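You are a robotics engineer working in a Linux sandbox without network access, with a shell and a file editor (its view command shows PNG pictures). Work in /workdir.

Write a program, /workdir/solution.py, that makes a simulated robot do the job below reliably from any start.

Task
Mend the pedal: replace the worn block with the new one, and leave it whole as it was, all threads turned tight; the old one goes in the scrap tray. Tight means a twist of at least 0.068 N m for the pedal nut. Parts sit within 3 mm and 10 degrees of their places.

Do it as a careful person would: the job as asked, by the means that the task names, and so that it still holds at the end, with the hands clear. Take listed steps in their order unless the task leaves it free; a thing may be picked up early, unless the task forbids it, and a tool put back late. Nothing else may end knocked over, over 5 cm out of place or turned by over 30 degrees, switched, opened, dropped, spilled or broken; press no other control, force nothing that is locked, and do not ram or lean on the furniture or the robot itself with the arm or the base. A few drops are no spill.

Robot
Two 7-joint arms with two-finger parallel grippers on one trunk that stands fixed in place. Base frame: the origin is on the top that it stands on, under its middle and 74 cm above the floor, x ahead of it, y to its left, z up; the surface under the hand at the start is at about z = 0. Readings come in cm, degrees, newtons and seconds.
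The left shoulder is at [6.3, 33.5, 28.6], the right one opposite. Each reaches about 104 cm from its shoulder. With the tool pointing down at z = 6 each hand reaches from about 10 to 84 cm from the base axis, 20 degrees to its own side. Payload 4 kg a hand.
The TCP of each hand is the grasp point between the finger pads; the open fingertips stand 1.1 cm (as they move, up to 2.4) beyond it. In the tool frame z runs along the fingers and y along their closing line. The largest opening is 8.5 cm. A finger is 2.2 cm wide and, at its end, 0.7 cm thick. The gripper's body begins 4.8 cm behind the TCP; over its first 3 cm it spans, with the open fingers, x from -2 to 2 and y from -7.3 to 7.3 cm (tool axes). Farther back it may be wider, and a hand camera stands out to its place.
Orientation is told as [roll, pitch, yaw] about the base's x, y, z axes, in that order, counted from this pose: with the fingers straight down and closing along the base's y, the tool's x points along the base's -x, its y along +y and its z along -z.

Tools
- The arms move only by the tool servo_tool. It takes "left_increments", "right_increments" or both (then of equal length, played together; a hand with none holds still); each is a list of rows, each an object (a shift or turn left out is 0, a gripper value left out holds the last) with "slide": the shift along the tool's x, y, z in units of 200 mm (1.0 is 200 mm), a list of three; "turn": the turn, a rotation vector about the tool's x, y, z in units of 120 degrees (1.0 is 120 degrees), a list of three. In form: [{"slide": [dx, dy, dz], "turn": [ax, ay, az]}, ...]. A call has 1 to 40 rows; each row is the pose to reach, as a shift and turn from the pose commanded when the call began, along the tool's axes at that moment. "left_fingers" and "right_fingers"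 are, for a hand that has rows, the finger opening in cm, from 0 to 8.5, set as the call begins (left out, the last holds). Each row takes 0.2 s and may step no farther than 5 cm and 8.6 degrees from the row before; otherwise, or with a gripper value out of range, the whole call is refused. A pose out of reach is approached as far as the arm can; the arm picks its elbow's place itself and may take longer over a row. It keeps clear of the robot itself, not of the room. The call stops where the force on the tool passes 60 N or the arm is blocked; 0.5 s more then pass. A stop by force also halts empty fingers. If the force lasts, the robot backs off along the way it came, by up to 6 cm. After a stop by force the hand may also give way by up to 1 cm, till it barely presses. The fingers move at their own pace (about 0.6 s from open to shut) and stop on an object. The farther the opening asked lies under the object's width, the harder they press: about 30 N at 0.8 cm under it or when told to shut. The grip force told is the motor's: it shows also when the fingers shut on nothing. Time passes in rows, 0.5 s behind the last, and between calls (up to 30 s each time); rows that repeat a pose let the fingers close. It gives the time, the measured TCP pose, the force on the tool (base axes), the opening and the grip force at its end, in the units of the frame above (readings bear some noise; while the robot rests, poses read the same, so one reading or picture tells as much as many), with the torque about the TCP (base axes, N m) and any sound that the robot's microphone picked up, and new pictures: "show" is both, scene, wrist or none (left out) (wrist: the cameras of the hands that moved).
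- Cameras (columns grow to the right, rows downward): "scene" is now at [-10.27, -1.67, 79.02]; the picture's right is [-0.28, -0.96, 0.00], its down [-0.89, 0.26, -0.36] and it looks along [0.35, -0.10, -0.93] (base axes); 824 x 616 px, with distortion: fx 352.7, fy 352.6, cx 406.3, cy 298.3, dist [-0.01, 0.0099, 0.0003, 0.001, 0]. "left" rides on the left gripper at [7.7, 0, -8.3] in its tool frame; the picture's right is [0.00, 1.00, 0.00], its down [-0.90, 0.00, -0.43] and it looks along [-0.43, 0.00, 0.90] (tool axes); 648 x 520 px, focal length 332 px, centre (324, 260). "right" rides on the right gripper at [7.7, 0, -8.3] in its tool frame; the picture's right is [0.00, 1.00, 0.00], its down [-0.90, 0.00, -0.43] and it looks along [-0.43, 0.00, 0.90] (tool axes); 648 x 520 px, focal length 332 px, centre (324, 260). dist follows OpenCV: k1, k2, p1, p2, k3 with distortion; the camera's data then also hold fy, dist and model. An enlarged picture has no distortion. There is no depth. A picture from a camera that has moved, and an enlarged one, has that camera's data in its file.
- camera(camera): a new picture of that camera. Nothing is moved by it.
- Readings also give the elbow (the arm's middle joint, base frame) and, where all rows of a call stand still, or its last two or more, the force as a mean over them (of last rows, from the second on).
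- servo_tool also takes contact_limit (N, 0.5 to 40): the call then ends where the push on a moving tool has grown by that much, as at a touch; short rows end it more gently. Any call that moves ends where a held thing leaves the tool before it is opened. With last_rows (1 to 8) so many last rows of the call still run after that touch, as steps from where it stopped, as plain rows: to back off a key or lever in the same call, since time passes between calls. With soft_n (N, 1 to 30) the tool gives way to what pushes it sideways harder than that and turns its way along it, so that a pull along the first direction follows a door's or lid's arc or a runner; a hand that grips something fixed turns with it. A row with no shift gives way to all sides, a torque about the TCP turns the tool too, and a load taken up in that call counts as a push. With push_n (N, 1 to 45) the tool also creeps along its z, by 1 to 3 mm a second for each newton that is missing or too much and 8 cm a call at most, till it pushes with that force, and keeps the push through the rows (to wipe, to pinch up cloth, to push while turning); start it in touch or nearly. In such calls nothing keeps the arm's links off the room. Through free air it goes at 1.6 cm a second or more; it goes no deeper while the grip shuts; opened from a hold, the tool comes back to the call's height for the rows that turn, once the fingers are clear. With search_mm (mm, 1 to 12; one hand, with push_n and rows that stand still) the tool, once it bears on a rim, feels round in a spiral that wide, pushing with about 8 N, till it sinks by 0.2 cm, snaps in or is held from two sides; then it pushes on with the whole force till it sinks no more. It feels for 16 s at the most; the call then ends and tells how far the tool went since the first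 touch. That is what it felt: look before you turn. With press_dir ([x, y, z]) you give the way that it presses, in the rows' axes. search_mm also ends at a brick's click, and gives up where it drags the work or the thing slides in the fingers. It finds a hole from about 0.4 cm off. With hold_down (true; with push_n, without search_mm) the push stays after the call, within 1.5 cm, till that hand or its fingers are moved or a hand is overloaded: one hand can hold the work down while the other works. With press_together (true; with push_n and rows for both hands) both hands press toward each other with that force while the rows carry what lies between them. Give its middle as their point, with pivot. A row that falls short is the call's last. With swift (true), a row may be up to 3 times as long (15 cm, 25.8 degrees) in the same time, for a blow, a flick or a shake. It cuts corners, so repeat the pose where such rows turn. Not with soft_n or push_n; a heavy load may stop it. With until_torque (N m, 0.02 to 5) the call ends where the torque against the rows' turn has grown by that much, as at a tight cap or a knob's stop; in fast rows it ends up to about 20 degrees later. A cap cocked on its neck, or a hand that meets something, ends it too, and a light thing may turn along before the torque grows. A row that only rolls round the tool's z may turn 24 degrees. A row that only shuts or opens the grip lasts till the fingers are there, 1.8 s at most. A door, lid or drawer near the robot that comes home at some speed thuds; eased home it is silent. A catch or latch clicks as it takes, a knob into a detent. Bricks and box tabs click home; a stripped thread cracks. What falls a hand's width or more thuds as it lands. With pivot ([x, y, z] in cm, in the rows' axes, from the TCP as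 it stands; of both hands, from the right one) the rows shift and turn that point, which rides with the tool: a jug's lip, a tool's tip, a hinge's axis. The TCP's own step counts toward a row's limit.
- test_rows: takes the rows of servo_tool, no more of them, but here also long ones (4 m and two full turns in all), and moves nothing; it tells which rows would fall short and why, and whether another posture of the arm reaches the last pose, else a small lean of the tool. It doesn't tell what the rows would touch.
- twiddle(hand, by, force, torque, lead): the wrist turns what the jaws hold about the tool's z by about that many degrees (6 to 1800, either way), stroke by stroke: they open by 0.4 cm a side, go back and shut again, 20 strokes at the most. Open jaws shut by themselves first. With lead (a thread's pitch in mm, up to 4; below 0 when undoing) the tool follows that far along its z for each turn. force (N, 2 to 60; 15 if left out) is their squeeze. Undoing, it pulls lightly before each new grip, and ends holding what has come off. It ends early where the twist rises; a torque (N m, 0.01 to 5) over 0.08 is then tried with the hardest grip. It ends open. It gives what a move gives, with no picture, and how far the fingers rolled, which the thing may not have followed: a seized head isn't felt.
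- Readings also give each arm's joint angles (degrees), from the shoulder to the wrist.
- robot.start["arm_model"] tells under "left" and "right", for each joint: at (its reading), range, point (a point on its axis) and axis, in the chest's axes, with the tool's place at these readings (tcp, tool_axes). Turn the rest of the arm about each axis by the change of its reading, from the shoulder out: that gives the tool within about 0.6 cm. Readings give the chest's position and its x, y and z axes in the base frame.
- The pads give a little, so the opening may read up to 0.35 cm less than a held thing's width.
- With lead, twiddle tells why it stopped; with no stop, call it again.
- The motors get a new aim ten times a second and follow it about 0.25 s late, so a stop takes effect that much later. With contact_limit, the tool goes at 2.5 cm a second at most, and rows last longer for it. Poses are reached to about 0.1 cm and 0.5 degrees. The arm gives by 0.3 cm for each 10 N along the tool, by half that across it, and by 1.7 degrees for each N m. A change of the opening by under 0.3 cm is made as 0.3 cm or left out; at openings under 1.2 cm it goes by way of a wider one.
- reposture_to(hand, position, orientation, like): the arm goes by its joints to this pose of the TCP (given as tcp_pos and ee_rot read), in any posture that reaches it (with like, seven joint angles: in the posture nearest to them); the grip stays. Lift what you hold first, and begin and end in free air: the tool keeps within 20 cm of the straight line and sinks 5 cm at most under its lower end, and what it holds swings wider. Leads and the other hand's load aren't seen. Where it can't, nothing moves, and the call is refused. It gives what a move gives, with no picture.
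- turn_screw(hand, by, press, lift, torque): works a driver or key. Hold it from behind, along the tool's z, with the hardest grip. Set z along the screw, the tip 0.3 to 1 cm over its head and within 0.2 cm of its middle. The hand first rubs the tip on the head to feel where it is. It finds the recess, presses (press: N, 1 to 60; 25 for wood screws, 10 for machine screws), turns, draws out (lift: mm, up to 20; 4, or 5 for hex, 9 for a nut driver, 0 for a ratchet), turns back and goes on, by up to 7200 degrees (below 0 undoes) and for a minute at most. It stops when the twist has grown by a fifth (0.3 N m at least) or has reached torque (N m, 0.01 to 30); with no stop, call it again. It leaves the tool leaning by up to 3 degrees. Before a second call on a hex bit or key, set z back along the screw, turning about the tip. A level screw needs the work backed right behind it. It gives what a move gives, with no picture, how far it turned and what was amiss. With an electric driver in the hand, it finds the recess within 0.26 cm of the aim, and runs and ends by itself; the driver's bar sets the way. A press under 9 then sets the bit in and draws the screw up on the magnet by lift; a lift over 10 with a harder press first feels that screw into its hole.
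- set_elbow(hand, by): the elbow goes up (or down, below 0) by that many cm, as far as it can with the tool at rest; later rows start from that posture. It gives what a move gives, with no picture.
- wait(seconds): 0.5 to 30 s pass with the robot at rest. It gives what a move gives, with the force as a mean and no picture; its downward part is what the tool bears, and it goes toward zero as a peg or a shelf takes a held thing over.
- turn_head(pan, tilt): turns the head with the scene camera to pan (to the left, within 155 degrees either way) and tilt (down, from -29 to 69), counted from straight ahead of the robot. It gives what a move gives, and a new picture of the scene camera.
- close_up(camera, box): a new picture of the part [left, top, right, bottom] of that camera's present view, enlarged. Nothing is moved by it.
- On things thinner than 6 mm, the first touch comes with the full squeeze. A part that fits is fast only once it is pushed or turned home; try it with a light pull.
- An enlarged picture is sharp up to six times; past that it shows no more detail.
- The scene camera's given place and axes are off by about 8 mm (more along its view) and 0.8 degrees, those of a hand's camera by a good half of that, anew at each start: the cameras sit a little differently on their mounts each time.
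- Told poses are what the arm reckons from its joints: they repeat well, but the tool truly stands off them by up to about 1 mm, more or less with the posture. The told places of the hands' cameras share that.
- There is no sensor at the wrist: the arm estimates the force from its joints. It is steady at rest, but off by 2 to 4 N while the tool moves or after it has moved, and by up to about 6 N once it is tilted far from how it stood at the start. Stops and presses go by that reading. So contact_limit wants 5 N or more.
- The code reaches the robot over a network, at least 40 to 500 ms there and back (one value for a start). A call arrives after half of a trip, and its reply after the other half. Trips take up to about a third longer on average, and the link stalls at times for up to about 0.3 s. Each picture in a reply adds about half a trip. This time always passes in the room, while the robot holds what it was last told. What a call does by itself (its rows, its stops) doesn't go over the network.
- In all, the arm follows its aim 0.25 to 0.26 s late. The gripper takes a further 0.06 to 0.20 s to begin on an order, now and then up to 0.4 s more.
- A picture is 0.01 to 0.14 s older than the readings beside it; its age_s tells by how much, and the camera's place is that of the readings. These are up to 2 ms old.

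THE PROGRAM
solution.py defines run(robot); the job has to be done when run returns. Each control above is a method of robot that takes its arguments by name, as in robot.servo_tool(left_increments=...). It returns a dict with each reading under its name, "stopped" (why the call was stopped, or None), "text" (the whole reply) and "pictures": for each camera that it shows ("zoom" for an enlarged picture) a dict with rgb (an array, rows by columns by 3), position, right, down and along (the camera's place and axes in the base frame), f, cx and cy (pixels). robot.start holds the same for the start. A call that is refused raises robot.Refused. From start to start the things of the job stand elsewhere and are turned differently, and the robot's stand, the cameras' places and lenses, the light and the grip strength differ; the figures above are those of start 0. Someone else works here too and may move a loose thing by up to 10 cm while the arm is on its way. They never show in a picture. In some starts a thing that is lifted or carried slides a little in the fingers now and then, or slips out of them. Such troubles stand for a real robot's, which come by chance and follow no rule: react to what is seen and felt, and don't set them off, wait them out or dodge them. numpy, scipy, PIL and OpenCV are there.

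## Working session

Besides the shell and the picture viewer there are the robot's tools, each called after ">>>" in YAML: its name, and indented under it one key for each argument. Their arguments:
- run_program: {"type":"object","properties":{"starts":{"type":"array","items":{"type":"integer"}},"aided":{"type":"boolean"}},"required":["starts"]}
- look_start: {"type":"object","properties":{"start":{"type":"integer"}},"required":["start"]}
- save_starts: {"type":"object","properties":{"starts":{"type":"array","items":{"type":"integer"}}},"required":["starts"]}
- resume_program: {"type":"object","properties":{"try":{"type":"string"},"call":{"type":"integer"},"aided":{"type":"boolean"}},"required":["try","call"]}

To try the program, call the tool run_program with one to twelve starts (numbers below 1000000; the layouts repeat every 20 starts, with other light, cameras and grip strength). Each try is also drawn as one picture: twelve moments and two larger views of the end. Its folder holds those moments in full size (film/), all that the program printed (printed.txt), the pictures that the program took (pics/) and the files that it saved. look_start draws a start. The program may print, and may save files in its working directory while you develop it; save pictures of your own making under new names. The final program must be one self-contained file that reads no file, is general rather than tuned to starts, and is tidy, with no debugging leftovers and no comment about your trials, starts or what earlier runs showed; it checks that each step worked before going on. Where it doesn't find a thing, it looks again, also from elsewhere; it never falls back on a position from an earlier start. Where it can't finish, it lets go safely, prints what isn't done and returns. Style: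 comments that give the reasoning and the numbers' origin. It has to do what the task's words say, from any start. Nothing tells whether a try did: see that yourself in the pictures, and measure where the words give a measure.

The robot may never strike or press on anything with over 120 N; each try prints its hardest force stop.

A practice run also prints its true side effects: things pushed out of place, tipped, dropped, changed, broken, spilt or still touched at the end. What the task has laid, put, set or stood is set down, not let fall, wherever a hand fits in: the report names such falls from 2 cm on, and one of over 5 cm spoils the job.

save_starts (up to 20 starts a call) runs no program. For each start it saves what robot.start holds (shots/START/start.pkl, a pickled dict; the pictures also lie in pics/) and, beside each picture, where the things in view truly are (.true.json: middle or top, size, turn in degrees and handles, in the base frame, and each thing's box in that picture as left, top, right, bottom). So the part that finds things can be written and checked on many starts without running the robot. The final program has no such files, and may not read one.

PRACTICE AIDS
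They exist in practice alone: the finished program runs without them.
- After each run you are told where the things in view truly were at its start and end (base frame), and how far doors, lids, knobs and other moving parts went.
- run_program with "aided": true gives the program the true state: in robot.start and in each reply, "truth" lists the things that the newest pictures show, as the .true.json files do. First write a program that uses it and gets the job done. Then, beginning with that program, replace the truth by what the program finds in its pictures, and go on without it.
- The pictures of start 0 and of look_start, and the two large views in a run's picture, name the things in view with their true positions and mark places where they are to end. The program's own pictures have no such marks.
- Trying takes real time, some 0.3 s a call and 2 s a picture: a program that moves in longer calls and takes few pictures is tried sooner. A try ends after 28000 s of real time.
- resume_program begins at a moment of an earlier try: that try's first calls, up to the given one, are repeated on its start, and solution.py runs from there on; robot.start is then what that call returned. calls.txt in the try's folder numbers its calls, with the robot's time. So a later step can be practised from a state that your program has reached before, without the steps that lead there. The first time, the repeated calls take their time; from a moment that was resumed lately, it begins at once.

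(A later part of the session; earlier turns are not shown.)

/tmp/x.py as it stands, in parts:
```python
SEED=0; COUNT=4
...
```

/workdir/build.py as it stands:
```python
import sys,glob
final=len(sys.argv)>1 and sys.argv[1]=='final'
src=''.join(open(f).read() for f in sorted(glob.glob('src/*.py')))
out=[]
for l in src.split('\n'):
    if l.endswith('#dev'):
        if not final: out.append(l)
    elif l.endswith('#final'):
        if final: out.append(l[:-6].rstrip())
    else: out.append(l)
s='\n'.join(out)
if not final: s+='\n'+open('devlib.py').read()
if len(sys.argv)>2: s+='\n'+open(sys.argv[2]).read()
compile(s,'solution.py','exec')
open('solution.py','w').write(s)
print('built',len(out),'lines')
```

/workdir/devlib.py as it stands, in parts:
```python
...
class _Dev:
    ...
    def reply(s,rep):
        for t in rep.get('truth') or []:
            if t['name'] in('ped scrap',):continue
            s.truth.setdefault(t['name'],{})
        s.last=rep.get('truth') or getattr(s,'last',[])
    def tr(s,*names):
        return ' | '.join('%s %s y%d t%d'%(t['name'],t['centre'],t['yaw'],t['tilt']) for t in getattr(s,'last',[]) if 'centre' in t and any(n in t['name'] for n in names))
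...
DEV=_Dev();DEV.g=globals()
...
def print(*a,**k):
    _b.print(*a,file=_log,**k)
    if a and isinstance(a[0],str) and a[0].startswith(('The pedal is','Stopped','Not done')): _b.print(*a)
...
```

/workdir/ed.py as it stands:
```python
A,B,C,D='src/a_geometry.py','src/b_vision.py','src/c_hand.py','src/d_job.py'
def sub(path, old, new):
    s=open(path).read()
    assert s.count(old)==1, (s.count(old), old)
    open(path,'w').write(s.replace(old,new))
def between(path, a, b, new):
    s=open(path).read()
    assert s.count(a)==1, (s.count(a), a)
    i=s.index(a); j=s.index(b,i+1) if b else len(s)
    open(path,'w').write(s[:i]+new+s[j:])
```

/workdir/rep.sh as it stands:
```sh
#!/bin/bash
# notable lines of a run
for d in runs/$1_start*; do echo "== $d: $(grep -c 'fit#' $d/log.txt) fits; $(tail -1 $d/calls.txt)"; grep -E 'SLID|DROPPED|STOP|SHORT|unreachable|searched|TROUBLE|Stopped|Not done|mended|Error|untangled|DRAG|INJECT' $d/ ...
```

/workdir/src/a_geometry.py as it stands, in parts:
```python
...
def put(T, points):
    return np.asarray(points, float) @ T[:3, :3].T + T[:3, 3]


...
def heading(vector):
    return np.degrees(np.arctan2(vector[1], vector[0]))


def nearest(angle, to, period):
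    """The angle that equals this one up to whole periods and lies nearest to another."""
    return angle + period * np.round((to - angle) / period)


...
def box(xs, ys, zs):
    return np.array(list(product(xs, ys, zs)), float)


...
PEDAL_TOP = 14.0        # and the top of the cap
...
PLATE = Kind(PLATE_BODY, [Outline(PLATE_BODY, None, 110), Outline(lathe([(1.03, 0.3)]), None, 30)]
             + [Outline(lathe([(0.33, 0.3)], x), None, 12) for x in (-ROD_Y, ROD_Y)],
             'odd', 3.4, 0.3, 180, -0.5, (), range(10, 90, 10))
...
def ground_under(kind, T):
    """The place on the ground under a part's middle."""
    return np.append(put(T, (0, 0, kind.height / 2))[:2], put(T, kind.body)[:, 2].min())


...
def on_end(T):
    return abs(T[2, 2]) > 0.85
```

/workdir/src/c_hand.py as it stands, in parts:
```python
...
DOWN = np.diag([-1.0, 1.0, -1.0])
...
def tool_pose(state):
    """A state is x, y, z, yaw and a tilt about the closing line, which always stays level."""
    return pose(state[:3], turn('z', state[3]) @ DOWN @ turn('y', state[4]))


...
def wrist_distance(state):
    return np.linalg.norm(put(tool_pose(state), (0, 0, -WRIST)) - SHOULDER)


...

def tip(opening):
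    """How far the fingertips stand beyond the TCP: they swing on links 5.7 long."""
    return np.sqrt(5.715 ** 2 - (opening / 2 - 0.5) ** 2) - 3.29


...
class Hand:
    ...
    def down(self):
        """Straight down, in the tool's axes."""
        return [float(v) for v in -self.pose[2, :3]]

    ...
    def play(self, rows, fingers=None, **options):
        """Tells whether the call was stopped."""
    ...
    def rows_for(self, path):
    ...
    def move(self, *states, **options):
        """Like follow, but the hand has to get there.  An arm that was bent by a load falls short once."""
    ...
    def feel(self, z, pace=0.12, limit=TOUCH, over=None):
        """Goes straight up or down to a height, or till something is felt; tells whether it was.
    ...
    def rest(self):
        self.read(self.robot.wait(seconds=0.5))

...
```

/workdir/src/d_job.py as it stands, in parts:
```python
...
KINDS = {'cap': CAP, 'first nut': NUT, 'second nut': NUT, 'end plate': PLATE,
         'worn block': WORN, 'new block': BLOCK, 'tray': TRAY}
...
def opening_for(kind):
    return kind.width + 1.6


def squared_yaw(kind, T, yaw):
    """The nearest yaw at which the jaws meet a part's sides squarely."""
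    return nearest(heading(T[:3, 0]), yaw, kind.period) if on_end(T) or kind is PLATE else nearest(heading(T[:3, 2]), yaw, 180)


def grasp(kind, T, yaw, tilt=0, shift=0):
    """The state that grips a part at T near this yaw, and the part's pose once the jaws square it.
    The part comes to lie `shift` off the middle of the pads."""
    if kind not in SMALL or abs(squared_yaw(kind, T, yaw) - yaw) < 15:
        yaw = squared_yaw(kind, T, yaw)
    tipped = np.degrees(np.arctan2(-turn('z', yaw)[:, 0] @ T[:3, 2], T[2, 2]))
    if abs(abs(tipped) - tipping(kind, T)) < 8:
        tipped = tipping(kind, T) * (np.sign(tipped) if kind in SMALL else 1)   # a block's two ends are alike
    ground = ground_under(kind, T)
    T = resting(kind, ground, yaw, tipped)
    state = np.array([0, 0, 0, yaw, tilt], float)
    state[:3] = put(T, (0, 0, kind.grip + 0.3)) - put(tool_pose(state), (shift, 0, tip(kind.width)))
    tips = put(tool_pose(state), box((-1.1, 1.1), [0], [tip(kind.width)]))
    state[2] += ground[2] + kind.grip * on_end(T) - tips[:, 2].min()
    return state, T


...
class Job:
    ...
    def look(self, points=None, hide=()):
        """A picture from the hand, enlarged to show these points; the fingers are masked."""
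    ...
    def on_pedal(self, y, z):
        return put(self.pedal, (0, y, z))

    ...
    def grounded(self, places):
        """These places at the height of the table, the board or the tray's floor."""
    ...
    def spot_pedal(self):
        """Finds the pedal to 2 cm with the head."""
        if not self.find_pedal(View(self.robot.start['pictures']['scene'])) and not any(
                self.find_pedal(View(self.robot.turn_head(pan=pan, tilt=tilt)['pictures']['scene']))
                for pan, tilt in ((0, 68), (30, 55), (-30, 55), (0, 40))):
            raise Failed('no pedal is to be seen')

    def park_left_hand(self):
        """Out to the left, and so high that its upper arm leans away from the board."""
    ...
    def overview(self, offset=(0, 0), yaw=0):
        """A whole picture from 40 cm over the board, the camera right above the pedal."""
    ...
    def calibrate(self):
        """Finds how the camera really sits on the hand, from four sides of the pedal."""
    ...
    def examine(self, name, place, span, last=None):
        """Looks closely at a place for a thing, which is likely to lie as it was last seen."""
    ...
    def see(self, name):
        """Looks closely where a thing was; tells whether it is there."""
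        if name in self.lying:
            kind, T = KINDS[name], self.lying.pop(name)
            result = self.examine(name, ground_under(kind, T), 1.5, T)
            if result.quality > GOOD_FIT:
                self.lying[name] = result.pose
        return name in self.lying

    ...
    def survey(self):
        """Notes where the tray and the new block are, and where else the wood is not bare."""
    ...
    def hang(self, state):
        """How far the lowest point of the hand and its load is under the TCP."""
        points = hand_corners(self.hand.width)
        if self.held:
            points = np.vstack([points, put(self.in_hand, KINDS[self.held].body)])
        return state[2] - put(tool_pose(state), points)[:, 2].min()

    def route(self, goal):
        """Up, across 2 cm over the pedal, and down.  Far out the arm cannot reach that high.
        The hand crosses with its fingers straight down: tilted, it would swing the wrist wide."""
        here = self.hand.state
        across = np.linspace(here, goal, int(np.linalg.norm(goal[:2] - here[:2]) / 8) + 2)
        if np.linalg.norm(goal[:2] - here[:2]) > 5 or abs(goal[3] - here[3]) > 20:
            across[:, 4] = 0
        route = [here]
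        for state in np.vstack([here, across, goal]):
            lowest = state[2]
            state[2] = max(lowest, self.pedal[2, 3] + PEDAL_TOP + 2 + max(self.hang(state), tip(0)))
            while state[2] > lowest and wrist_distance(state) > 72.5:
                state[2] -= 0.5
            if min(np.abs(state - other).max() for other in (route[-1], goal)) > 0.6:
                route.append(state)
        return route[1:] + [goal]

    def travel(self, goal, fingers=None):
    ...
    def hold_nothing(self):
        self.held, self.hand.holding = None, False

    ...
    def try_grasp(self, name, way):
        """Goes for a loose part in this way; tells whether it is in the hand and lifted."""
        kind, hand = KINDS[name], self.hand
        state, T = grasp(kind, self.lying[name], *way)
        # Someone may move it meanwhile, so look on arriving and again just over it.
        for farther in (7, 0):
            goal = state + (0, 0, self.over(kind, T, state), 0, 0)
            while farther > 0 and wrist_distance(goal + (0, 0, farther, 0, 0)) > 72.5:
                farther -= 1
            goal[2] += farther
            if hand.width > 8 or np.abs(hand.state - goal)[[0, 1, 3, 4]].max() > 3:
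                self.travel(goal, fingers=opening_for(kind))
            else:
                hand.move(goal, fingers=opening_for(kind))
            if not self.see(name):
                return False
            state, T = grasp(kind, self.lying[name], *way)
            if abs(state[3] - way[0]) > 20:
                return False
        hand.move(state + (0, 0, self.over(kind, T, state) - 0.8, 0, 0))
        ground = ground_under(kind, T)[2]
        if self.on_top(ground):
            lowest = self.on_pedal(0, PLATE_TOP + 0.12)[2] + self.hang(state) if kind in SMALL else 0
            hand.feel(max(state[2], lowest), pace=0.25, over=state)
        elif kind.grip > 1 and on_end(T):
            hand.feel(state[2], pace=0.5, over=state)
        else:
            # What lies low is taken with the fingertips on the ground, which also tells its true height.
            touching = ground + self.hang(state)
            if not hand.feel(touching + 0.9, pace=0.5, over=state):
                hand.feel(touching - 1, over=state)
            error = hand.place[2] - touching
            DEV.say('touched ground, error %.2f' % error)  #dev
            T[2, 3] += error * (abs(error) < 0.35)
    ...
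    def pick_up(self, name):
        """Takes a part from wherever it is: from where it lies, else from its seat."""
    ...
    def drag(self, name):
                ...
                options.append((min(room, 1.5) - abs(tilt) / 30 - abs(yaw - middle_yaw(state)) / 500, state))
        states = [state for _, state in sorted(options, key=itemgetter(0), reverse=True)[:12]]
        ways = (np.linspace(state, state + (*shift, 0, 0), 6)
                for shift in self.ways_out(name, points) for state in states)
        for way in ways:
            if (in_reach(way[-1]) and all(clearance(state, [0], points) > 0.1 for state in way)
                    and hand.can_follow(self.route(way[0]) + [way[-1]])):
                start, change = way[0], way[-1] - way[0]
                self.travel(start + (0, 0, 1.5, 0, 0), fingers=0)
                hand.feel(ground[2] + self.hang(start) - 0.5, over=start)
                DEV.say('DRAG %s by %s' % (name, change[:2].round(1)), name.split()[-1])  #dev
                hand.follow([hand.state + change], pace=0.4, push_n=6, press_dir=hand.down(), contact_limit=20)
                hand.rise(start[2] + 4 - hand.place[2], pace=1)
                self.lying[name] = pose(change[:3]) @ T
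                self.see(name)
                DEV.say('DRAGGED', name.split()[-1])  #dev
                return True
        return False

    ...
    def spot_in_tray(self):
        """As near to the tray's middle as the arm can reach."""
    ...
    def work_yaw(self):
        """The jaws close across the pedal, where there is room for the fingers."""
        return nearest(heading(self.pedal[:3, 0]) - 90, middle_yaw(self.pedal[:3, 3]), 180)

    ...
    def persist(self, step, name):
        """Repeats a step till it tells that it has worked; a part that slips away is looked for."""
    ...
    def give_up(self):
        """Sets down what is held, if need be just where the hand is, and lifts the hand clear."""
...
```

```bash
cd /workdir && cat > /tmp/e.py <<'EOF'
from ed import *
sub(D,"""            result = self.examine(name, ground_under(kind, T), 1.5, T)
""","""            # A fit that leans a little reaches a little too low, and that must not add up from look to look.
            place = ground_under(kind, T)
            level = self.grounded(place)
            result = self.examine(name, level if abs(level[2] - place[2]) < 0.4 else place, 1.5, T)
""")
sub(D,"""    state[:3] = put(T, (0, 0, kind.grip + 0.3)) - put(tool_pose(state), (shift, 0, tip(kind.width)))
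    tips = put(tool_pose(state), box((-1.1, 1.1), [0], [tip(kind.width)]))
    state[2] += ground[2] + kind.grip * on_end(T) - tips[:, 2].min()
""","""    core = put(T, (0, 0, kind.grip + 0.3))
    state[:3] = core - put(tool_pose(state), (shift, 0, tip(kind.width)))
    tips = put(tool_pose(state), box((-1.1, 1.1), [0], [tip(kind.width)]))
    state[2] += (ground[2] + kind.grip if on_end(T) else max(ground[2], core[2] - 1.3)) - tips[:, 2].min()
""")
sub(D,"""        elif kind.grip > 1 and on_end(T):
""","""        elif state[2] - self.hang(state) > ground + 0.5:
""")
sub(D,"""                hand.move(goal, fingers=opening_for(kind))
            if not self.see(name):
""","""                hand.move(goal, fingers=opening_for(kind), contact_limit=15)
            if not self.see(name):
""")
sub(D,"""                self.travel(start + (0, 0, 1.5, 0, 0), fingers=0)
                hand.feel(ground[2] + self.hang(start) - 0.5, over=start)
""","""                self.travel(start + (0, 0, self.headroom(start, 8), 0, 0), fingers=0)
                if not hand.feel(start[2] + 1, pace=0.5, over=start):
                    hand.feel(ground[2] + self.hang(start) - 0.5, over=start)
""".replace("self.headroom","headroom"))
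sub(D,"""            while farther > 0 and wrist_distance(goal + (0, 0, farther, 0, 0)) > 72.5:
                farther -= 1
            goal[2] += farther
""","""            goal[2] += headroom(goal, farther)
""")
sub(D,"""            lowest = state[2]
            state[2] = max(lowest, self.pedal[2, 3] + PEDAL_TOP + 2 + max(self.hang(state), tip(0)))
            while state[2] > lowest and wrist_distance(state) > 72.5:
                state[2] -= 0.5
""","""            state[2] += headroom(state, self.pedal[2, 3] + PEDAL_TOP + 2 + max(self.hang(state), tip(0)) - state[2])
""")
sub(C,"""def tip(opening):""",'''def headroom(state, wanted):
    """How much of a wanted rise the arm can make; far out it cannot reach high."""
    while wanted > 0 and wrist_distance(state + (0, 0, wanted, 0, 0)) > 72.5:
        wanted -= 0.5
    return max(wanted, 0)


def tip(opening):''')
sub(D,'''        """Up, across 2 cm over the pedal, and down.  Far out the arm cannot reach that high.
        The hand crosses with its fingers straight down: tilted, it would swing the wrist wide."""''','''        """Up, across 2 cm over the pedal, and down.  The hand crosses with its fingers straight
        down: tilted, it would swing the wrist wide."""''')
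sub(D,"""    return nearest(heading(T[:3, 0]), yaw, kind.period) if on_end(T) or kind is PLATE else nearest(heading(T[:3, 2]), yaw, 180)
""","""    if on_end(T) or kind is PLATE:
        return nearest(heading(T[:3, 0]), yaw, kind.period)
    return nearest(heading(T[:3, 2]), yaw, 180)
""")
EOF
python3 /tmp/e.py && cat > drop_worn.py <<'EOF'
def run(robot):
    job = Job(robot); hand = job.hand; name = 'worn block'
    job.spot_pedal(); job.park_left_hand(); job.calibrate()
    rng = np.random.default_rng(int(abs(robot.start['right_tcp_pos'][0]) * 100) + SEED)
    try:
        for each in ('cap', 'first nut', 'second nut', 'end plate'): job.persist(job.strip, each)
        for trial in range(COUNT):
            job.survey(); job.persist(lambda name: job.pick_up(name) or True, name)
            place, yaw = job.spot_in_tray()
            seat = job.on_pedal(job.seats[name][0], PEDAL_TOP + 0.8)
            share = rng.choice([0, 0.1, 0.2, 0.4, 0.6, 0.8])
            state = np.array([*(seat[:2] + share * (place - seat)[:2] + rng.normal(0, 0.3, 2)), seat[2], job.work_yaw() + share * (yaw - job.work_yaw()), 0])
            state[2] += job.hang(state) + 1.2 * (share > 0) - (rng.uniform(0, 6) if share == 1 else 0)
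            try:
                job.travel(state)
                way = (place - seat) * (1, 1, 0); way *= rng.choice([0, 3, 3]) / np.linalg.norm(way) * (share < 1)
                job.hold_nothing()
                hand.play(hand.rows_for([state + (*(way * k), 0, 0) for k in (0.5, 1, 2, 2)]), KINDS[name].width + 0.5)
            except Dropped: job.hold_nothing()
            job.fallen.add(name); hand.rest(); hand.rest()
            DEV.got(robot.camera(camera='scene'))
            print('INJECT %d share %.2f ->' % (trial, share), DEV.tr('worn'), '| pedal', job.pedal[:2, 3].round(1))
            n = len(job.used); job.persist(job.scrap, name)
            print('INJECT scrapped', 'SET DOWN' if len(job.used) > n else 'LEFT', DEV.tr('worn', 'tray'), round(hand.reply['clock']))
            if len(job.used) == n: break
        job.overview()
        print('The pedal is fine')
    except (Failed, robot.Refused) as failure:
        DEV.trouble(); print('Stopped', failure); job.give_up(); DEV.fail()
EOF
sed -i 's/|DRAG|/|DRAG |/' rep.sh; (echo "SEED=1; COUNT=5"; cat drop_worn.py) > /tmp/x.py && python3 build.py dev /tmp/x.py
```

```text
built 1740 lines
```

>>> run_program:
  starts: [8,11,13,16,2,5]
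  aided: true

```text
start 8: the program ran to its end; ended at 1129 s after 735 calls; force stops 0; side effects: ped worn was dropped, not set down; picture: runs/046_start8/film.png
truly, at the start (base frame, cm): rubber block middle [33.5, 6.3, 9.4], turned -90.0 degrees; new block middle [38.7, 19.0, 4.7], turned 76.0 degrees; end plate middle [33.5, 3.0, 13.3], turned -90.0 degrees; pedal nut middle [33.5, 6.3, 14.0], turned -90.0 degrees; pedal nut middle [33.5, -0.3, 14.0], turned -90.0 degrees; pedal cap middle [33.5, 3.0, 14.2], turned -90.0 degrees; worn block middle [33.5, -0.3, 9.4], turned -90.0 degrees; ped scrap top [33.0, -13.5, 1.3], turned -90.0 degrees; scrap tray middle [33.0, -13.5, 2.3], turned -90.0 degrees; pedal body middle [33.5, 3.0, 7.5], turned -90.0 degrees; pedal leaflet middle [56.0, 8.9, 13.3], turned -94.0 degrees; pedal board middle [33.0, 3.0, 0.8], turned -90.0 degrees
truly, at the end (base frame, cm): rubber block middle [33.5, 6.3, 9.4], turned -90.0 degrees; new block middle [38.7, 19.0, 4.7], turned 76.0 degrees; end plate middle [34.0, -27.0, 0.2], turned -179.0 degrees; pedal nut middle [33.1, 30.0, 0.6], turned 30.0 degrees; pedal nut middle [25.1, 11.1, 1.5], turned -30.0 degrees; pedal cap middle [28.1, 22.0, 1.6], turned -120.0 degrees; worn block middle [25.7, -5.5, 3.6], turned 162.0 degrees; ped scrap top [29.1, -14.0, 1.3], turned -84.0 degrees; pedal body middle [33.5, 3.0, 7.5], turned -90.0 degrees; pedal board middle [33.0, 3.0, 0.8], turned -90.0 degrees; pedal leaflet middle [56.0, 8.9, 13.3], turned -94.0 degrees; scrap tray middle [29.1, -14.0, 2.3], turned -84.0 degrees
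Stopped there is no room to grasp the worn block

start 11: the program ran to its end; ended at 798 s after 515 calls; force stops 0; side effects: ped worn was dropped, not set down; picture: runs/046_start11/film.png
truly, at the start (base frame, cm): rubber block middle [23.5, 11.3, 9.4], turned -90.0 degrees; new block middle [31.2, 17.9, 4.7], turned 37.0 degrees; end plate middle [23.5, 8.0, 13.3], turned -90.0 degrees; pedal nut middle [23.5, 11.3, 14.0], turned -90.0 degrees; pedal nut middle [23.5, 4.7, 14.0], turned -90.0 degrees; pedal cap middle [23.5, 8.0, 14.2], turned -90.0 degrees; worn block middle [23.5, 4.7, 9.4], turned -90.0 degrees; ped scrap top [23.0, -8.5, 1.3], turned -90.0 degrees; pedal leaflet middle [51.1, 3.3, 13.3], turned -86.0 degrees; scrap tray middle [23.0, -8.5, 2.3], turned -90.0 degrees; pedal body middle [23.5, 8.0, 7.5], turned -90.0 degrees; pedal board middle [23.0, 8.0, 0.8], turned -90.0 degrees
truly, at the end (base frame, cm): rubber block middle [23.4, 11.4, 9.4], turned -90.0 degrees; new block middle [31.2, 17.9, 4.7], turned 37.0 degrees; end plate middle [18.0, 19.0, 1.1], turned -60.0 degrees; pedal nut middle [30.0, -18.0, 0.6], turned 180.0 degrees; pedal nut middle [29.0, 26.0, 1.5], turned -120.0 degrees; pedal cap middle [24.0, 27.0, 1.6], turned -120.0 degrees; worn block middle [23.3, 1.2, 4.7], turned 87.0 degrees; ped scrap top [23.0, -8.5, 1.3], turned -90.0 degrees; pedal body middle [23.4, 8.0, 7.5], turned -90.0 degrees; pedal board middle [23.0, 8.0, 0.8], turned -90.0 degrees; scrap tray middle [23.0, -8.5, 2.3], turned -90.0 degrees; pedal leaflet middle [51.1, 3.3, 13.3], turned -86.0 degrees
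Stopped there is no room to grasp the worn block

start 13: the program ran to its end; ended at 847 s after 464 calls; force stops 0; side effects: ped worn was dropped, not set down; picture: runs/046_start13/film.png
truly, at the start (base frame, cm): rubber block middle [28.5, 11.3, 9.4], turned -90.0 degrees; new block middle [36.4, 25.0, 4.7], turned -55.0 degrees; end plate middle [28.5, 8.0, 13.3], turned -90.0 degrees; pedal nut middle [28.5, 11.3, 14.0], turned -90.0 degrees; pedal nut middle [28.5, 4.7, 14.0], turned -90.0 degrees; pedal cap middle [28.5, 8.0, 14.2], turned -90.0 degrees; worn block middle [28.5, 4.7, 9.4], turned -90.0 degrees; ped scrap top [28.0, -8.5, 1.3], turned -90.0 degrees; pedal leaflet middle [51.1, 2.9, 13.3], turned -92.0 degrees; scrap tray middle [28.0, -8.5, 2.3], turned -90.0 degrees; pedal body middle [28.5, 8.0, 7.5], turned -90.0 degrees; pedal board middle [28.0, 8.0, 0.8], turned -90.0 degrees
truly, at the end (base frame, cm): rubber block middle [28.5, 11.3, 9.4], turned -90.0 degrees; new block middle [36.4, 25.0, 4.7], turned -55.0 degrees; end plate middle [22.9, 21.9, 1.1], turned -61.0 degrees; pedal nut middle [31.2, -19.0, 0.6], turned 0.0 degrees; pedal nut middle [33.9, 19.0, 1.5], turned 59.0 degrees; pedal cap middle [24.8, 29.0, 1.6], turned -90.0 degrees; worn block middle [28.1, -9.8, 2.5], turned -90.0 degrees; ped scrap top [28.1, -9.8, 1.3], turned -90.0 degrees; pedal leaflet middle [51.1, 2.9, 13.3], turned -92.0 degrees; pedal body middle [28.6, 8.0, 7.5], turned -90.0 degrees; pedal board middle [28.0, 8.0, 0.8], turned -90.0 degrees; scrap tray middle [28.1, -9.8, 2.3], turned -90.0 degrees
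The pedal is fine

start 16: the program ran to its end; ended at 1118 s after 763 calls; force stops 0; side effects: ped worn was dropped, not set down; picture: runs/046_start16/film.png
truly, at the start (base frame, cm): rubber block middle [23.5, 1.3, 9.4], turned -90.0 degrees; new block middle [30.7, -4.2, 4.7], turned 109.0 degrees; end plate middle [23.5, -2.0, 13.3], turned -90.0 degrees; pedal nut middle [23.5, 1.3, 14.0], turned -90.0 degrees; pedal nut middle [23.5, -5.3, 14.0], turned -90.0 degrees; pedal cap middle [23.5, -2.0, 14.2], turned -90.0 degrees; worn block middle [23.5, -5.3, 9.4], turned -90.0 degrees; ped scrap top [23.0, -18.5, 1.3], turned -90.0 degrees; pedal leaflet middle [48.2, -5.8, 13.3], turned -90.0 degrees; pedal body middle [23.5, -2.0, 7.5], turned -90.0 degrees; scrap tray middle [23.0, -18.5, 2.3], turned -90.0 degrees; pedal board middle [23.0, -2.0, 0.8], turned -90.0 degrees
truly, at the end (base frame, cm): rubber block middle [23.7, 1.6, 9.4], turned -87.0 degrees; new block middle [22.0, 27.1, 3.8], turned 180.0 degrees; end plate middle [18.0, 9.1, 1.1], turned -30.0 degrees; pedal nut middle [28.0, 17.1, 1.5], turned -31.0 degrees; pedal nut middle [24.1, 15.0, 1.5], turned 60.0 degrees; pedal cap middle [29.1, 10.2, 1.6], turned -179.0 degrees; worn block middle [21.8, -10.8, 3.7], turned 90.0 degrees; ped scrap top [23.3, -18.8, 1.3], turned -91.0 degrees; pedal body middle [23.9, -1.7, 7.5], turned -87.0 degrees; pedal board middle [23.1, -1.9, 0.8], turned -90.0 degrees; pedal leaflet middle [48.2, -5.8, 13.3], turned -90.0 degrees; scrap tray middle [23.3, -18.8, 2.3], turned -91.0 degrees
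Stopped there is no room to grasp the worn block

start 2: the program ran to its end; ended at 600 s after 308 calls; force stops 0; side effects: none; picture: runs/046_start2/film.png
truly, at the start (base frame, cm): rubber block middle [28.5, 6.3, 9.4], turned -90.0 degrees; new block middle [35.2, 3.7, 4.7], turned 100.0 degrees; end plate middle [28.5, 3.0, 13.3], turned -90.0 degrees; pedal nut middle [28.5, 6.3, 14.0], turned -90.0 degrees; pedal nut middle [28.5, -0.3, 14.0], turned -90.0 degrees; pedal cap middle [28.5, 3.0, 14.2], turned -90.0 degrees; worn block middle [28.5, -0.3, 9.4], turned -90.0 degrees; ped scrap top [28.0, -13.5, 1.3], turned -90.0 degrees; pedal leaflet middle [53.2, 8.8, 13.3], turned -100.0 degrees; scrap tray middle [28.0, -13.5, 2.3], turned -90.0 degrees; pedal body middle [28.5, 3.0, 7.5], turned -90.0 degrees; pedal board middle [28.0, 3.0, 0.8], turned -90.0 degrees
truly, at the end (base frame, cm): rubber block middle [28.5, 6.3, 9.4], turned -90.0 degrees; new block middle [35.2, 3.7, 4.7], turned 100.0 degrees; end plate middle [22.8, 16.0, 1.1], turned -121.0 degrees; pedal nut middle [33.8, 22.1, 1.5], turned 90.0 degrees; pedal nut middle [29.7, 21.0, 1.5], turned -150.0 degrees; pedal cap middle [33.8, 16.0, 1.6], turned -150.0 degrees; worn block middle [33.1, -25.0, 1.2], turned 90.0 degrees; ped scrap top [28.0, -13.4, 1.3], turned -90.0 degrees; scrap tray middle [28.0, -13.4, 2.3], turned -90.0 degrees; pedal body middle [28.5, 3.0, 7.5], turned -90.0 degrees; pedal board middle [28.0, 3.0, 0.8], turned -90.0 degrees; pedal leaflet middle [53.2, 8.8, 13.3], turned -100.0 degrees
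Stopped there is no place to put the worn block

start 5: the program ran to its end; ended at 1126 s after 668 calls; force stops 0; side effects: ped worn was dropped, not set down; picture: runs/046_start5/film.png
truly, at the start (base frame, cm): rubber block middle [28.5, 11.3, 9.4], turned -90.0 degrees; new block middle [34.3, 16.7, 4.7], turned 158.0 degrees; end plate middle [28.5, 8.0, 13.3], turned -90.0 degrees; pedal nut middle [28.5, 11.3, 14.0], turned -90.0 degrees; pedal nut middle [28.5, 4.7, 14.0], turned -90.0 degrees; pedal cap middle [28.5, 8.0, 14.2], turned -90.0 degrees; worn block middle [28.5, 4.7, 9.4], turned -90.0 degrees; ped scrap top [28.0, -8.5, 1.3], turned -90.0 degrees; pedal leaflet middle [53.2, 6.1, 13.3], turned -87.0 degrees; pedal body middle [28.5, 8.0, 7.5], turned -90.0 degrees; scrap tray middle [28.0, -8.5, 2.3], turned -90.0 degrees; pedal board middle [28.0, 8.0, 0.8], turned -90.0 degrees
truly, at the end (base frame, cm): rubber block middle [28.5, 11.4, 9.4], turned -90.0 degrees; new block middle [34.3, 16.7, 4.7], turned 158.0 degrees; end plate middle [22.7, 19.1, 1.1], turned -29.0 degrees; pedal nut middle [35.9, -19.9, 0.6], turned -180.0 degrees; pedal nut middle [22.0, 26.1, 1.5], turned 30.0 degrees; pedal cap middle [27.9, 27.1, 1.6], turned -120.0 degrees; worn block middle [24.0, -8.3, 4.1], turned -67.0 degrees; ped scrap top [27.9, -8.5, 1.3], turned -90.0 degrees; scrap tray middle [27.9, -8.5, 2.3], turned -90.0 degrees; pedal leaflet middle [53.2, 6.1, 13.3], turned -87.0 degrees; pedal body middle [28.5, 8.1, 7.5], turned -90.0 degrees; pedal board middle [28.0, 8.0, 0.8], turned -90.0 degrees
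Stopped there is no room to grasp the worn block
```

```bash
cd /workdir && for d in runs/046_start*; do echo "== $d"; grep -E 'INJECT|TROUBLE|STOP |DRAG |Error' $d/log.txt | cut -c1-150 | awk '{k=substr($0,11,8)} /DRAG /{n++; if(n>2) next} {print}' | head -30; done
```

```text
== runs/046_start11
INJECT 0 share 0.80 -> worn block [22.6, -6.9, 5.1] y-97 t0 | pedal [23.4  8. ]
INJECT scrapped SET DOWN worn block [23.0, -8.3, 5.1] y0 t0 | scrap tray [23.0, -8.5, 2.3] y-90 t0 447
INJECT 1 share 0.80 -> worn block [23.1, -6.7, 5.1] y-9 t0 | pedal [23.4  8. ]
INJECT scrapped SET DOWN worn block [23.0, -8.3, 5.1] y90 t0 | scrap tray [23.0, -8.5, 2.3] y-90 t0 544
INJECT 2 share 0.40 -> worn block [23.3, 1.2, 4.7] y87 t36 | pedal [23.4  8. ]
[ 644.0] DRAG worn block by [-1.1  1. ]: p [ 11.75 -10.8    3.01] yaw -104.9 tilt -15.0 w 0.00 F [ 1.1 -1.1  0.3] el [14.31, -10.8, 63.41]  rubber blo
   TROUBLE make_room <- pick_up <- scrap <- persist <run_path>.Failed: there is no room to grasp the worn block
   TROUBLE make_room <- pick_up <- scrap <- persist <run_path>.Failed: there is no room to grasp the worn block
   TROUBLE make_room <- pick_up <- scrap <- persist <run_path>.Failed: there is no room to grasp the worn block
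   TROUBLE make_room <- pick_up <- scrap <- persist <- run <run_path>.Failed: there is no room to grasp the worn block
== runs/046_start13
INJECT 0 share 0.20 -> worn block [28.1, 0.0, 4.7] y-98 t0 | pedal [28.6  8. ]
INJECT scrapped SET DOWN worn block [28.2, -8.4, 5.1] y90 t0 | scrap tray [28.0, -8.5, 2.3] y-90 t0 496
INJECT 1 share 0.60 -> worn block [28.9, -10.3, 3.8] y91 t71 | pedal [28.6  8. ]
   FALSE STOP at 6.94, on to 6.14
INJECT scrapped SET DOWN worn block [28.6, -8.5, 5.1] y0 t0 | scrap tray [28.0, -8.5, 2.3] y-90 t0 578
INJECT 2 share 0.40 -> worn block [23.6, 1.1, 2.1] y5 t90 | pedal [28.6  8. ]
INJECT scrapped SET DOWN worn block [28.2, -8.5, 2.5] y-12 t90 | scrap tray [28.0, -8.5, 2.3] y-90 t0 656
INJECT 3 share 0.80 -> worn block [29.0, -9.6, 2.5] y160 t90 | pedal [28.6  8. ]
INJECT scrapped SET DOWN worn block [28.3, -9.1, 2.5] y169 t90 | scrap tray [28.1, -9.1, 2.3] y-89 t0 740
   FALSE STOP at 4.53, on to 4.50
INJECT 4 share 0.20 -> worn block [30.1, -1.4, 3.6] y179 t116 | pedal [28.6  8. ]
INJECT scrapped SET DOWN worn block [28.1, -9.8, 2.5] y-90 t90 | scrap tray [28.1, -9.8, 2.3] y-90 t0 839
== runs/046_start16
INJECT 0 share 0.00 -> worn block [21.4, -10.9, 3.9] y90 t60 | pedal [23.6 -1.8]
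[ 509.1] DRAG worn block by [8.5 3.1]: p [ 21.64 -11.08   8.12] yaw -44.8 tilt 30.2 w 0.00 F [1.  1.7 1.3] el [32.69, -40.58, 60.19]  rubber block [23
[ 540.4] DRAG worn block by [7.  2.6]: p [ 21.64 -11.03   8.1 ] yaw -45.0 tilt 30.0 w 0.00 F [2.4 1.  2.9] el [32.2, -39.79, 60.79]  rubber block [23.
   TROUBLE make_room <- pick_up <- scrap <- persist <run_path>.Failed: there is no room to grasp the worn block
   TROUBLE make_room <- pick_up <- scrap <- persist <run_path>.Failed: there is no room to grasp the worn block
   TROUBLE make_room <- pick_up <- scrap <- persist <run_path>.Failed: there is no room to grasp the worn block
   TROUBLE make_room <- pick_up <- scrap <- persist <- run <run_path>.Failed: there is no room to grasp the worn block
== runs/046_start2
INJECT 0 share 0.80 -> worn block [30.6, -9.3, 4.5] y-90 t60 | pedal [28.4  2.9]
   TROUBLE make_room <- pick_up <- scrap <- persist <run_path>.Failed: there is no room to grasp the worn block
   TROUBLE best_spot <- spot_in_tray <- scrap <- persist <run_path>.Failed: there is no place to put the worn block
   TROUBLE best_spot <- spot_in_tray <- scrap <- persist <run_path>.Failed: there is no place to put the worn block
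   TROUBLE best_spot <- spot_in_tray <- scrap <- persist <- run <run_path>.Failed: there is no place to put the worn block
== runs/046_start5
INJECT 0 share 0.80 -> worn block [23.8, -8.3, 4.2] y-67 t65 | pedal [28.5  8.1]
[ 447.4] DRAG worn block by [4.5 0. ]: p [23.83 -8.31  8.38] yaw -119.8 tilt -0.2 w 0.00 F [-0.1  0.9  3.2] el [18.61, -21.91, 67.2]  rubber block [28
[ 483.8] DRAG worn block by [4.5 0. ]: p [23.99 -8.18  8.29] yaw -120.0 tilt 0.1 w 0.00 F [ 1.2 -0.4  1.4] el [19.4, -22.31, 67.03]  rubber block [28.
   TROUBLE pick_up <- scrap <- persist <run_path>.Failed: the worn block could not be picked up
   TROUBLE pick_up <- scrap <- persist <run_path>.Failed: the worn block could not be picked up
   TROUBLE make_room <- pick_up <- scrap <- persist <run_path>.Failed: there is no room to grasp the worn block
   TROUBLE make_room <- pick_up <- scrap <- persist <- run <run_path>.Failed: there is no room to grasp the worn block
== runs/046_start8
INJECT 0 share 0.20 -> worn block [33.2, -5.3, 4.7] y-108 t0 | pedal [33.5  3. ]
INJECT scrapped SET DOWN worn block [33.1, -13.5, 5.1] y-180 t0 | scrap tray [33.0, -13.5, 2.3] y-90 t0 496
INJECT 1 share 0.40 -> worn block [33.7, -5.8, 4.7] y-135 t0 | pedal [33.5  3. ]
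INJECT scrapped SET DOWN worn block [33.1, -13.5, 5.1] y180 t0 | scrap tray [33.0, -13.5, 2.3] y-90 t0 584
INJECT 2 share 0.20 -> worn block [33.3, -4.8, 4.7] y-117 t0 | pedal [33.5  3. ]
INJECT scrapped SET DOWN worn block [33.1, -13.4, 5.1] y-180 t0 | scrap tray [33.0, -13.5, 2.3] y-90 t0 674
INJECT 3 share 0.00 -> worn block [37.8, -5.4, 2.1] y-13 t90 | pedal [33.5  3. ]
INJECT scrapped SET DOWN worn block [33.2, -13.5, 2.5] y-15 t90 | scrap tray [33.1, -13.5, 2.3] y-90 t0 767
INJECT 4 share 0.20 -> worn block [32.9, -5.6, 5.7] y-91 t75 | pedal [33.5  3. ]
[ 836.8] DRAG worn block by [-13.5   0. ]: p [33.03 -6.23  9.23] yaw -74.9 tilt 15.2 w 0.00 F [ 0.6 -0.6  1.2] el [27.39, -30.59, 64.72]  rubber block
[ 876.0] DRAG worn block by [-12.   0.]: p [32.49 -6.39  8.67] yaw -255.3 tilt -15.0 w 0.00 F [ 1.2 -0.6  0.5] el [23.01, -24.31, 66.09]  rubber block
   TROUBLE make_room <- pick_up <- scrap <- persist <run_path>.Failed: there is no room to grasp the worn block
   TROUBLE make_room <- pick_up <- scrap <- persist <run_path>.Failed: there is no room to grasp the worn block
   TROUBLE make_room <- pick_up <- scrap <- persist <run_path>.Failed: there is no room to grasp the worn block
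   TROUBLE make_room <- pick_up <- scrap <- persist <- run <run_path>.Failed: there is no room to grasp the worn block
```

```bash
cd /workdir && awk '/INJECT 2/{c++} c>=1' runs/046_start11/log.txt | grep -v 'truth\|unreach' | cut -c1-150 | paste - - | head -24; echo; awk '/INJECT 0/{c++} c>=1' runs/046_start2/log.txt | grep -v 'truth\|unreach\|grey' | cut -c1-170 | grep -v 'TRAY\|BLOCK' | head -40
```

```text
INJECT 2 share 0.40 -> worn block [23.3, 1.2, 4.7] y87 t36 | pedal [23.4  8. ]	      fit#127 TRAY q 0.97 seen 1.00 at [22.9  -8.48  0.92] yaw 0.0 tilt 0.9
      fit#128 BLOCK q 0.94 seen 1.00 at [31.07 17.9   0.89] yaw 36.9 tilt 0.1	      fit#129 BLOCK q 0.26 seen 1.00 at [27.79 15.28  2.09] yaw -124.1 tilt 89.8
      fit#130 WORN q 0.47 seen 0.88 at [2.336e+01 1.000e-02 8.800e-01] yaw 0.3 tilt 2.7	         grey 0.76
      fit#131 WORN q 0.27 seen 0.63 at [23.97  4.32  1.99] yaw -61.4 tilt 93.9	         grey 0.69
      fit#132 WORN q 0.48 seen 0.62 at [23.75  4.32  1.93] yaw 79.8 tilt 74.0	         grey 0.67
      fit#133 WORN q 0.27 seen 1.00 at [ 4.45e+01 -5.33e+00 -1.00e-02] yaw 2.5 tilt 1.6	         grey 0.48
      fit#134 WORN q 0.31 seen 1.00 at [ 44.81 -11.79   1.09] yaw 139.2 tilt 90.2	         grey 0.14
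      fit#135 WORN q 0.54 seen 1.00 at [44.59 -4.53  0.79] yaw 79.8 tilt 60.9	         grey 0.17
      fit#136 WORN q 0.32 seen 0.35 at [ 3.107e+01  1.770e+01 -1.000e-02] yaw -2.7 tilt 1.6	         grey 0.47
      fit#137 WORN q 0.43 seen 0.77 at [31.44  9.58  1.09] yaw 74.2 tilt 90.1	         grey 0.06
      fit#138 WORN q 0.38 seen 0.44 at [31.89 17.62  0.37] yaw -1.2 tilt 19.7	         grey 0.21
      fit#139 WORN q 0.67 seen 0.31 at [26.08 10.72  0.89] yaw 80.0 tilt 0.2	         grey 0.56
      fit#140 WORN q 0.38 seen 1.00 at [31.17  5.    1.99] yaw 0.4 tilt 90.0	         grey 0.03
      fit#141 WORN q 0.43 seen 1.00 at [31.18 10.66  1.9 ] yaw 80.5 tilt 63.2	         grey 0.03
   grasp worn block [  27.6   10.5    9.1 -190.   -22.5] -0.7 merit 0.7	      fit#142 WORN q 0.34 seen 0.52 at [27.47 11.21  0.89] yaw 0.1 tilt 1.3
         grey 0.24	      fit#143 WORN q 0.33 seen 0.36 at [26.39  5.37  1.99] yaw -91.0 tilt 90.0
         grey 0.04	      fit#144 WORN q 0.45 seen 0.41 at [23.35 11.02  1.51] yaw 158.3 tilt 28.8
         grey 0.00	      fit#145 WORN q 0.37 seen 0.85 at [23.2  -0.09  0.89] yaw -1.9 tilt 1.8
         grey 0.76	      fit#146 WORN q 0.41 seen 0.60 at [24.01  4.51  1.99] yaw -43.7 tilt 91.6
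         grey 0.70	      fit#147 WORN q 0.57 seen 0.56 at [23.77  4.97  1.91] yaw 78.4 tilt 73.4
         grey 0.75	      fit#148 WORN q 0.21 seen 0.87 at [ 4.478e+01 -1.254e+01 -1.000e-02] yaw 69.4 tilt 1.0
         grey 0.40	      fit#149 WORN q 0.30 seen 1.00 at [ 44.8  -11.79   1.09] yaw 93.1 tilt 90.2
         grey 0.14	      fit#150 WORN q 0.47 seen 1.00 at [ 44.79 -11.35   1.38] yaw -76.1 tilt 83.6
         grey 0.17	      fit#151 WORN q 0.24 seen 0.34 at [ 3.112e+01  1.767e+01 -1.000e-02] yaw 4.7 tilt 0.6

INJECT 0 share 0.80 -> worn block [30.6, -9.3, 4.5] y-90 t60 | pedal [28.4  2.9]
      fit#57 WORN q 0.27 seen 1.00 at [31.78 -8.86  0.88] yaw 81.4 tilt 0.4
      fit#58 WORN q 0.44 seen 1.00 at [ 26.41 -10.3    1.98] yaw -137.9 tilt 89.1
      fit#59 WORN q 0.38 seen 1.00 at [32.4  -8.83  1.14] yaw 18.5 tilt 31.2
      fit#60 WORN q 0.20 seen 1.00 at [ 4.182e+01 -6.700e+00 -2.000e-02] yaw 7.6 tilt 1.6
      fit#61 WORN q 0.52 seen 1.00 at [43.9  -1.56  1.08] yaw 95.3 tilt 86.7
      fit#62 WORN q 0.53 seen 1.00 at [43.75 -1.44  1.16] yaw 105.2 tilt 77.6
      fit#63 WORN q 0.33 seen 1.00 at [31.55 -8.41  1.31] yaw 57.6 tilt 0.5
      fit#64 WORN q 0.36 seen 1.00 at [26.2  -9.95  2.41] yaw -168.4 tilt 83.7
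      fit#65 WORN q 0.57 seen 1.00 at [29.56 -9.7   2.79] yaw 35.6 tilt 82.6
      fit#66 WORN q 0.31 seen 1.00 at [ 2.33 -3.45 -0.02] yaw 49.4 tilt 0.4
      fit#67 WORN q 0.35 seen 1.00 at [0.86 2.26 1.07] yaw 88.6 tilt 89.0
      fit#68 WORN q 0.42 seen 1.00 at [-1.07 -4.55  1.3 ] yaw -156.1 tilt 88.7
      fit#69 WORN q 0.42 seen 1.00 at [30.33 -9.68  0.88] yaw 59.1 tilt 0.6
      fit#70 WORN q 0.44 seen 1.00 at [ 26.13 -10.12   1.98] yaw -81.0 tilt 90.3
      fit#71 WORN q 0.41 seen 1.00 at [30.23 -9.83  1.37] yaw -121.3 tilt 20.3
      fit#72 WORN q 0.58 seen 0.52 at [-2.203e+01 -4.300e-01 -2.000e-02] yaw 65.5 tilt 1.4
      fit#73 WORN q 0.27 seen 1.00 at [-14.1   -0.44   1.08] yaw -139.6 tilt 91.6
      fit#74 WORN q 0.52 seen 0.51 at [-21.58  -0.48   0.16] yaw -6.8 tilt 13.3
      fit#75 WORN q 0.22 seen 1.00 at [ 1.001e+01  3.219e+01 -2.000e-02] yaw 22.2 tilt 0.3
      fit#76 WORN q 0.15 seen 1.00 at [ 6.22 27.46  1.08] yaw -47.3 tilt 89.9
      fit#77 WORN q 0.17 seen 1.00 at [ 6.57 28.73  0.98] yaw 179.0 tilt 49.4
      fit#78 WORN q 0.29 seen 1.00 at [ 3.919e+01 -5.410e+00 -2.000e-02] yaw 81.6 tilt 0.7
      fit#79 WORN q 0.40 seen 1.00 at [40.19 -1.53  1.08] yaw -8.8 tilt 90.0
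      fit#80 WORN q 0.62 seen 0.62 at [42.6  -4.57  0.82] yaw 59.2 tilt 31.0
      fit#81 WORN q 0.60 seen 1.00 at [-11.53  -2.38  -0.02] yaw -5.9 tilt 2.9
      fit#82 WORN q 0.28 seen 1.00 at [-6.83 -4.62  1.09] yaw -91.2 tilt 88.1
      fit#83 WORN q 0.64 seen 1.00 at [-10.64  -2.29   0.43] yaw -6.0 tilt 16.0
      fit#84 WORN q 1.00 seen 0.30 at [-9.680e+00  2.463e+01 -2.000e-02] yaw 69.8 tilt 0.1
      fit#85 WORN q 0.34 seen 0.90 at [-11.66  23.85   1.08] yaw -57.7 tilt 90.4
      fit#86 WORN q 1.00 seen 0.29 at [-7.79 24.03 -0.04] yaw -0.0 tilt 0.4
      fit#87 WORN q 0.44 seen 1.00 at [30.4  -9.54  1.31] yaw 59.2 tilt 0.9
      fit#88 WORN q 0.45 seen 1.00 at [26.42 -9.96  2.41] yaw 89.8 tilt 90.0
      fit#89 WORN q 0.39 seen 1.00 at [28.08 -9.94  2.06] yaw -10.0 tilt 29.4
      fit#90 WORN q 0.47 seen 0.50 at [ 1.000e+01 -3.897e+01 -2.000e-02] yaw 19.3 tilt 0.0
      fit#91 WORN q 0.66 seen 0.35 at [ 12.64 -46.34   1.08] yaw -38.7 tilt 89.8
      fit#92 WORN q 0.49 seen 0.64 at [ 11.02 -36.52   1.08] yaw 56.5 tilt 80.1
   TROUBLE make_room <- pick_up <- scrap <- persist <run_path>.Failed: there is no room to grasp the worn block
      fit#96 WORN q 0.00 seen 0.00 at [ 7.690e+00 -4.608e+01 -2.000e-02] yaw 0.0 tilt 0.0
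      fit#97 WORN q 0.00 seen 0.00 at [ 11.49 -46.08   1.08] yaw 0.0 tilt 90.0
```

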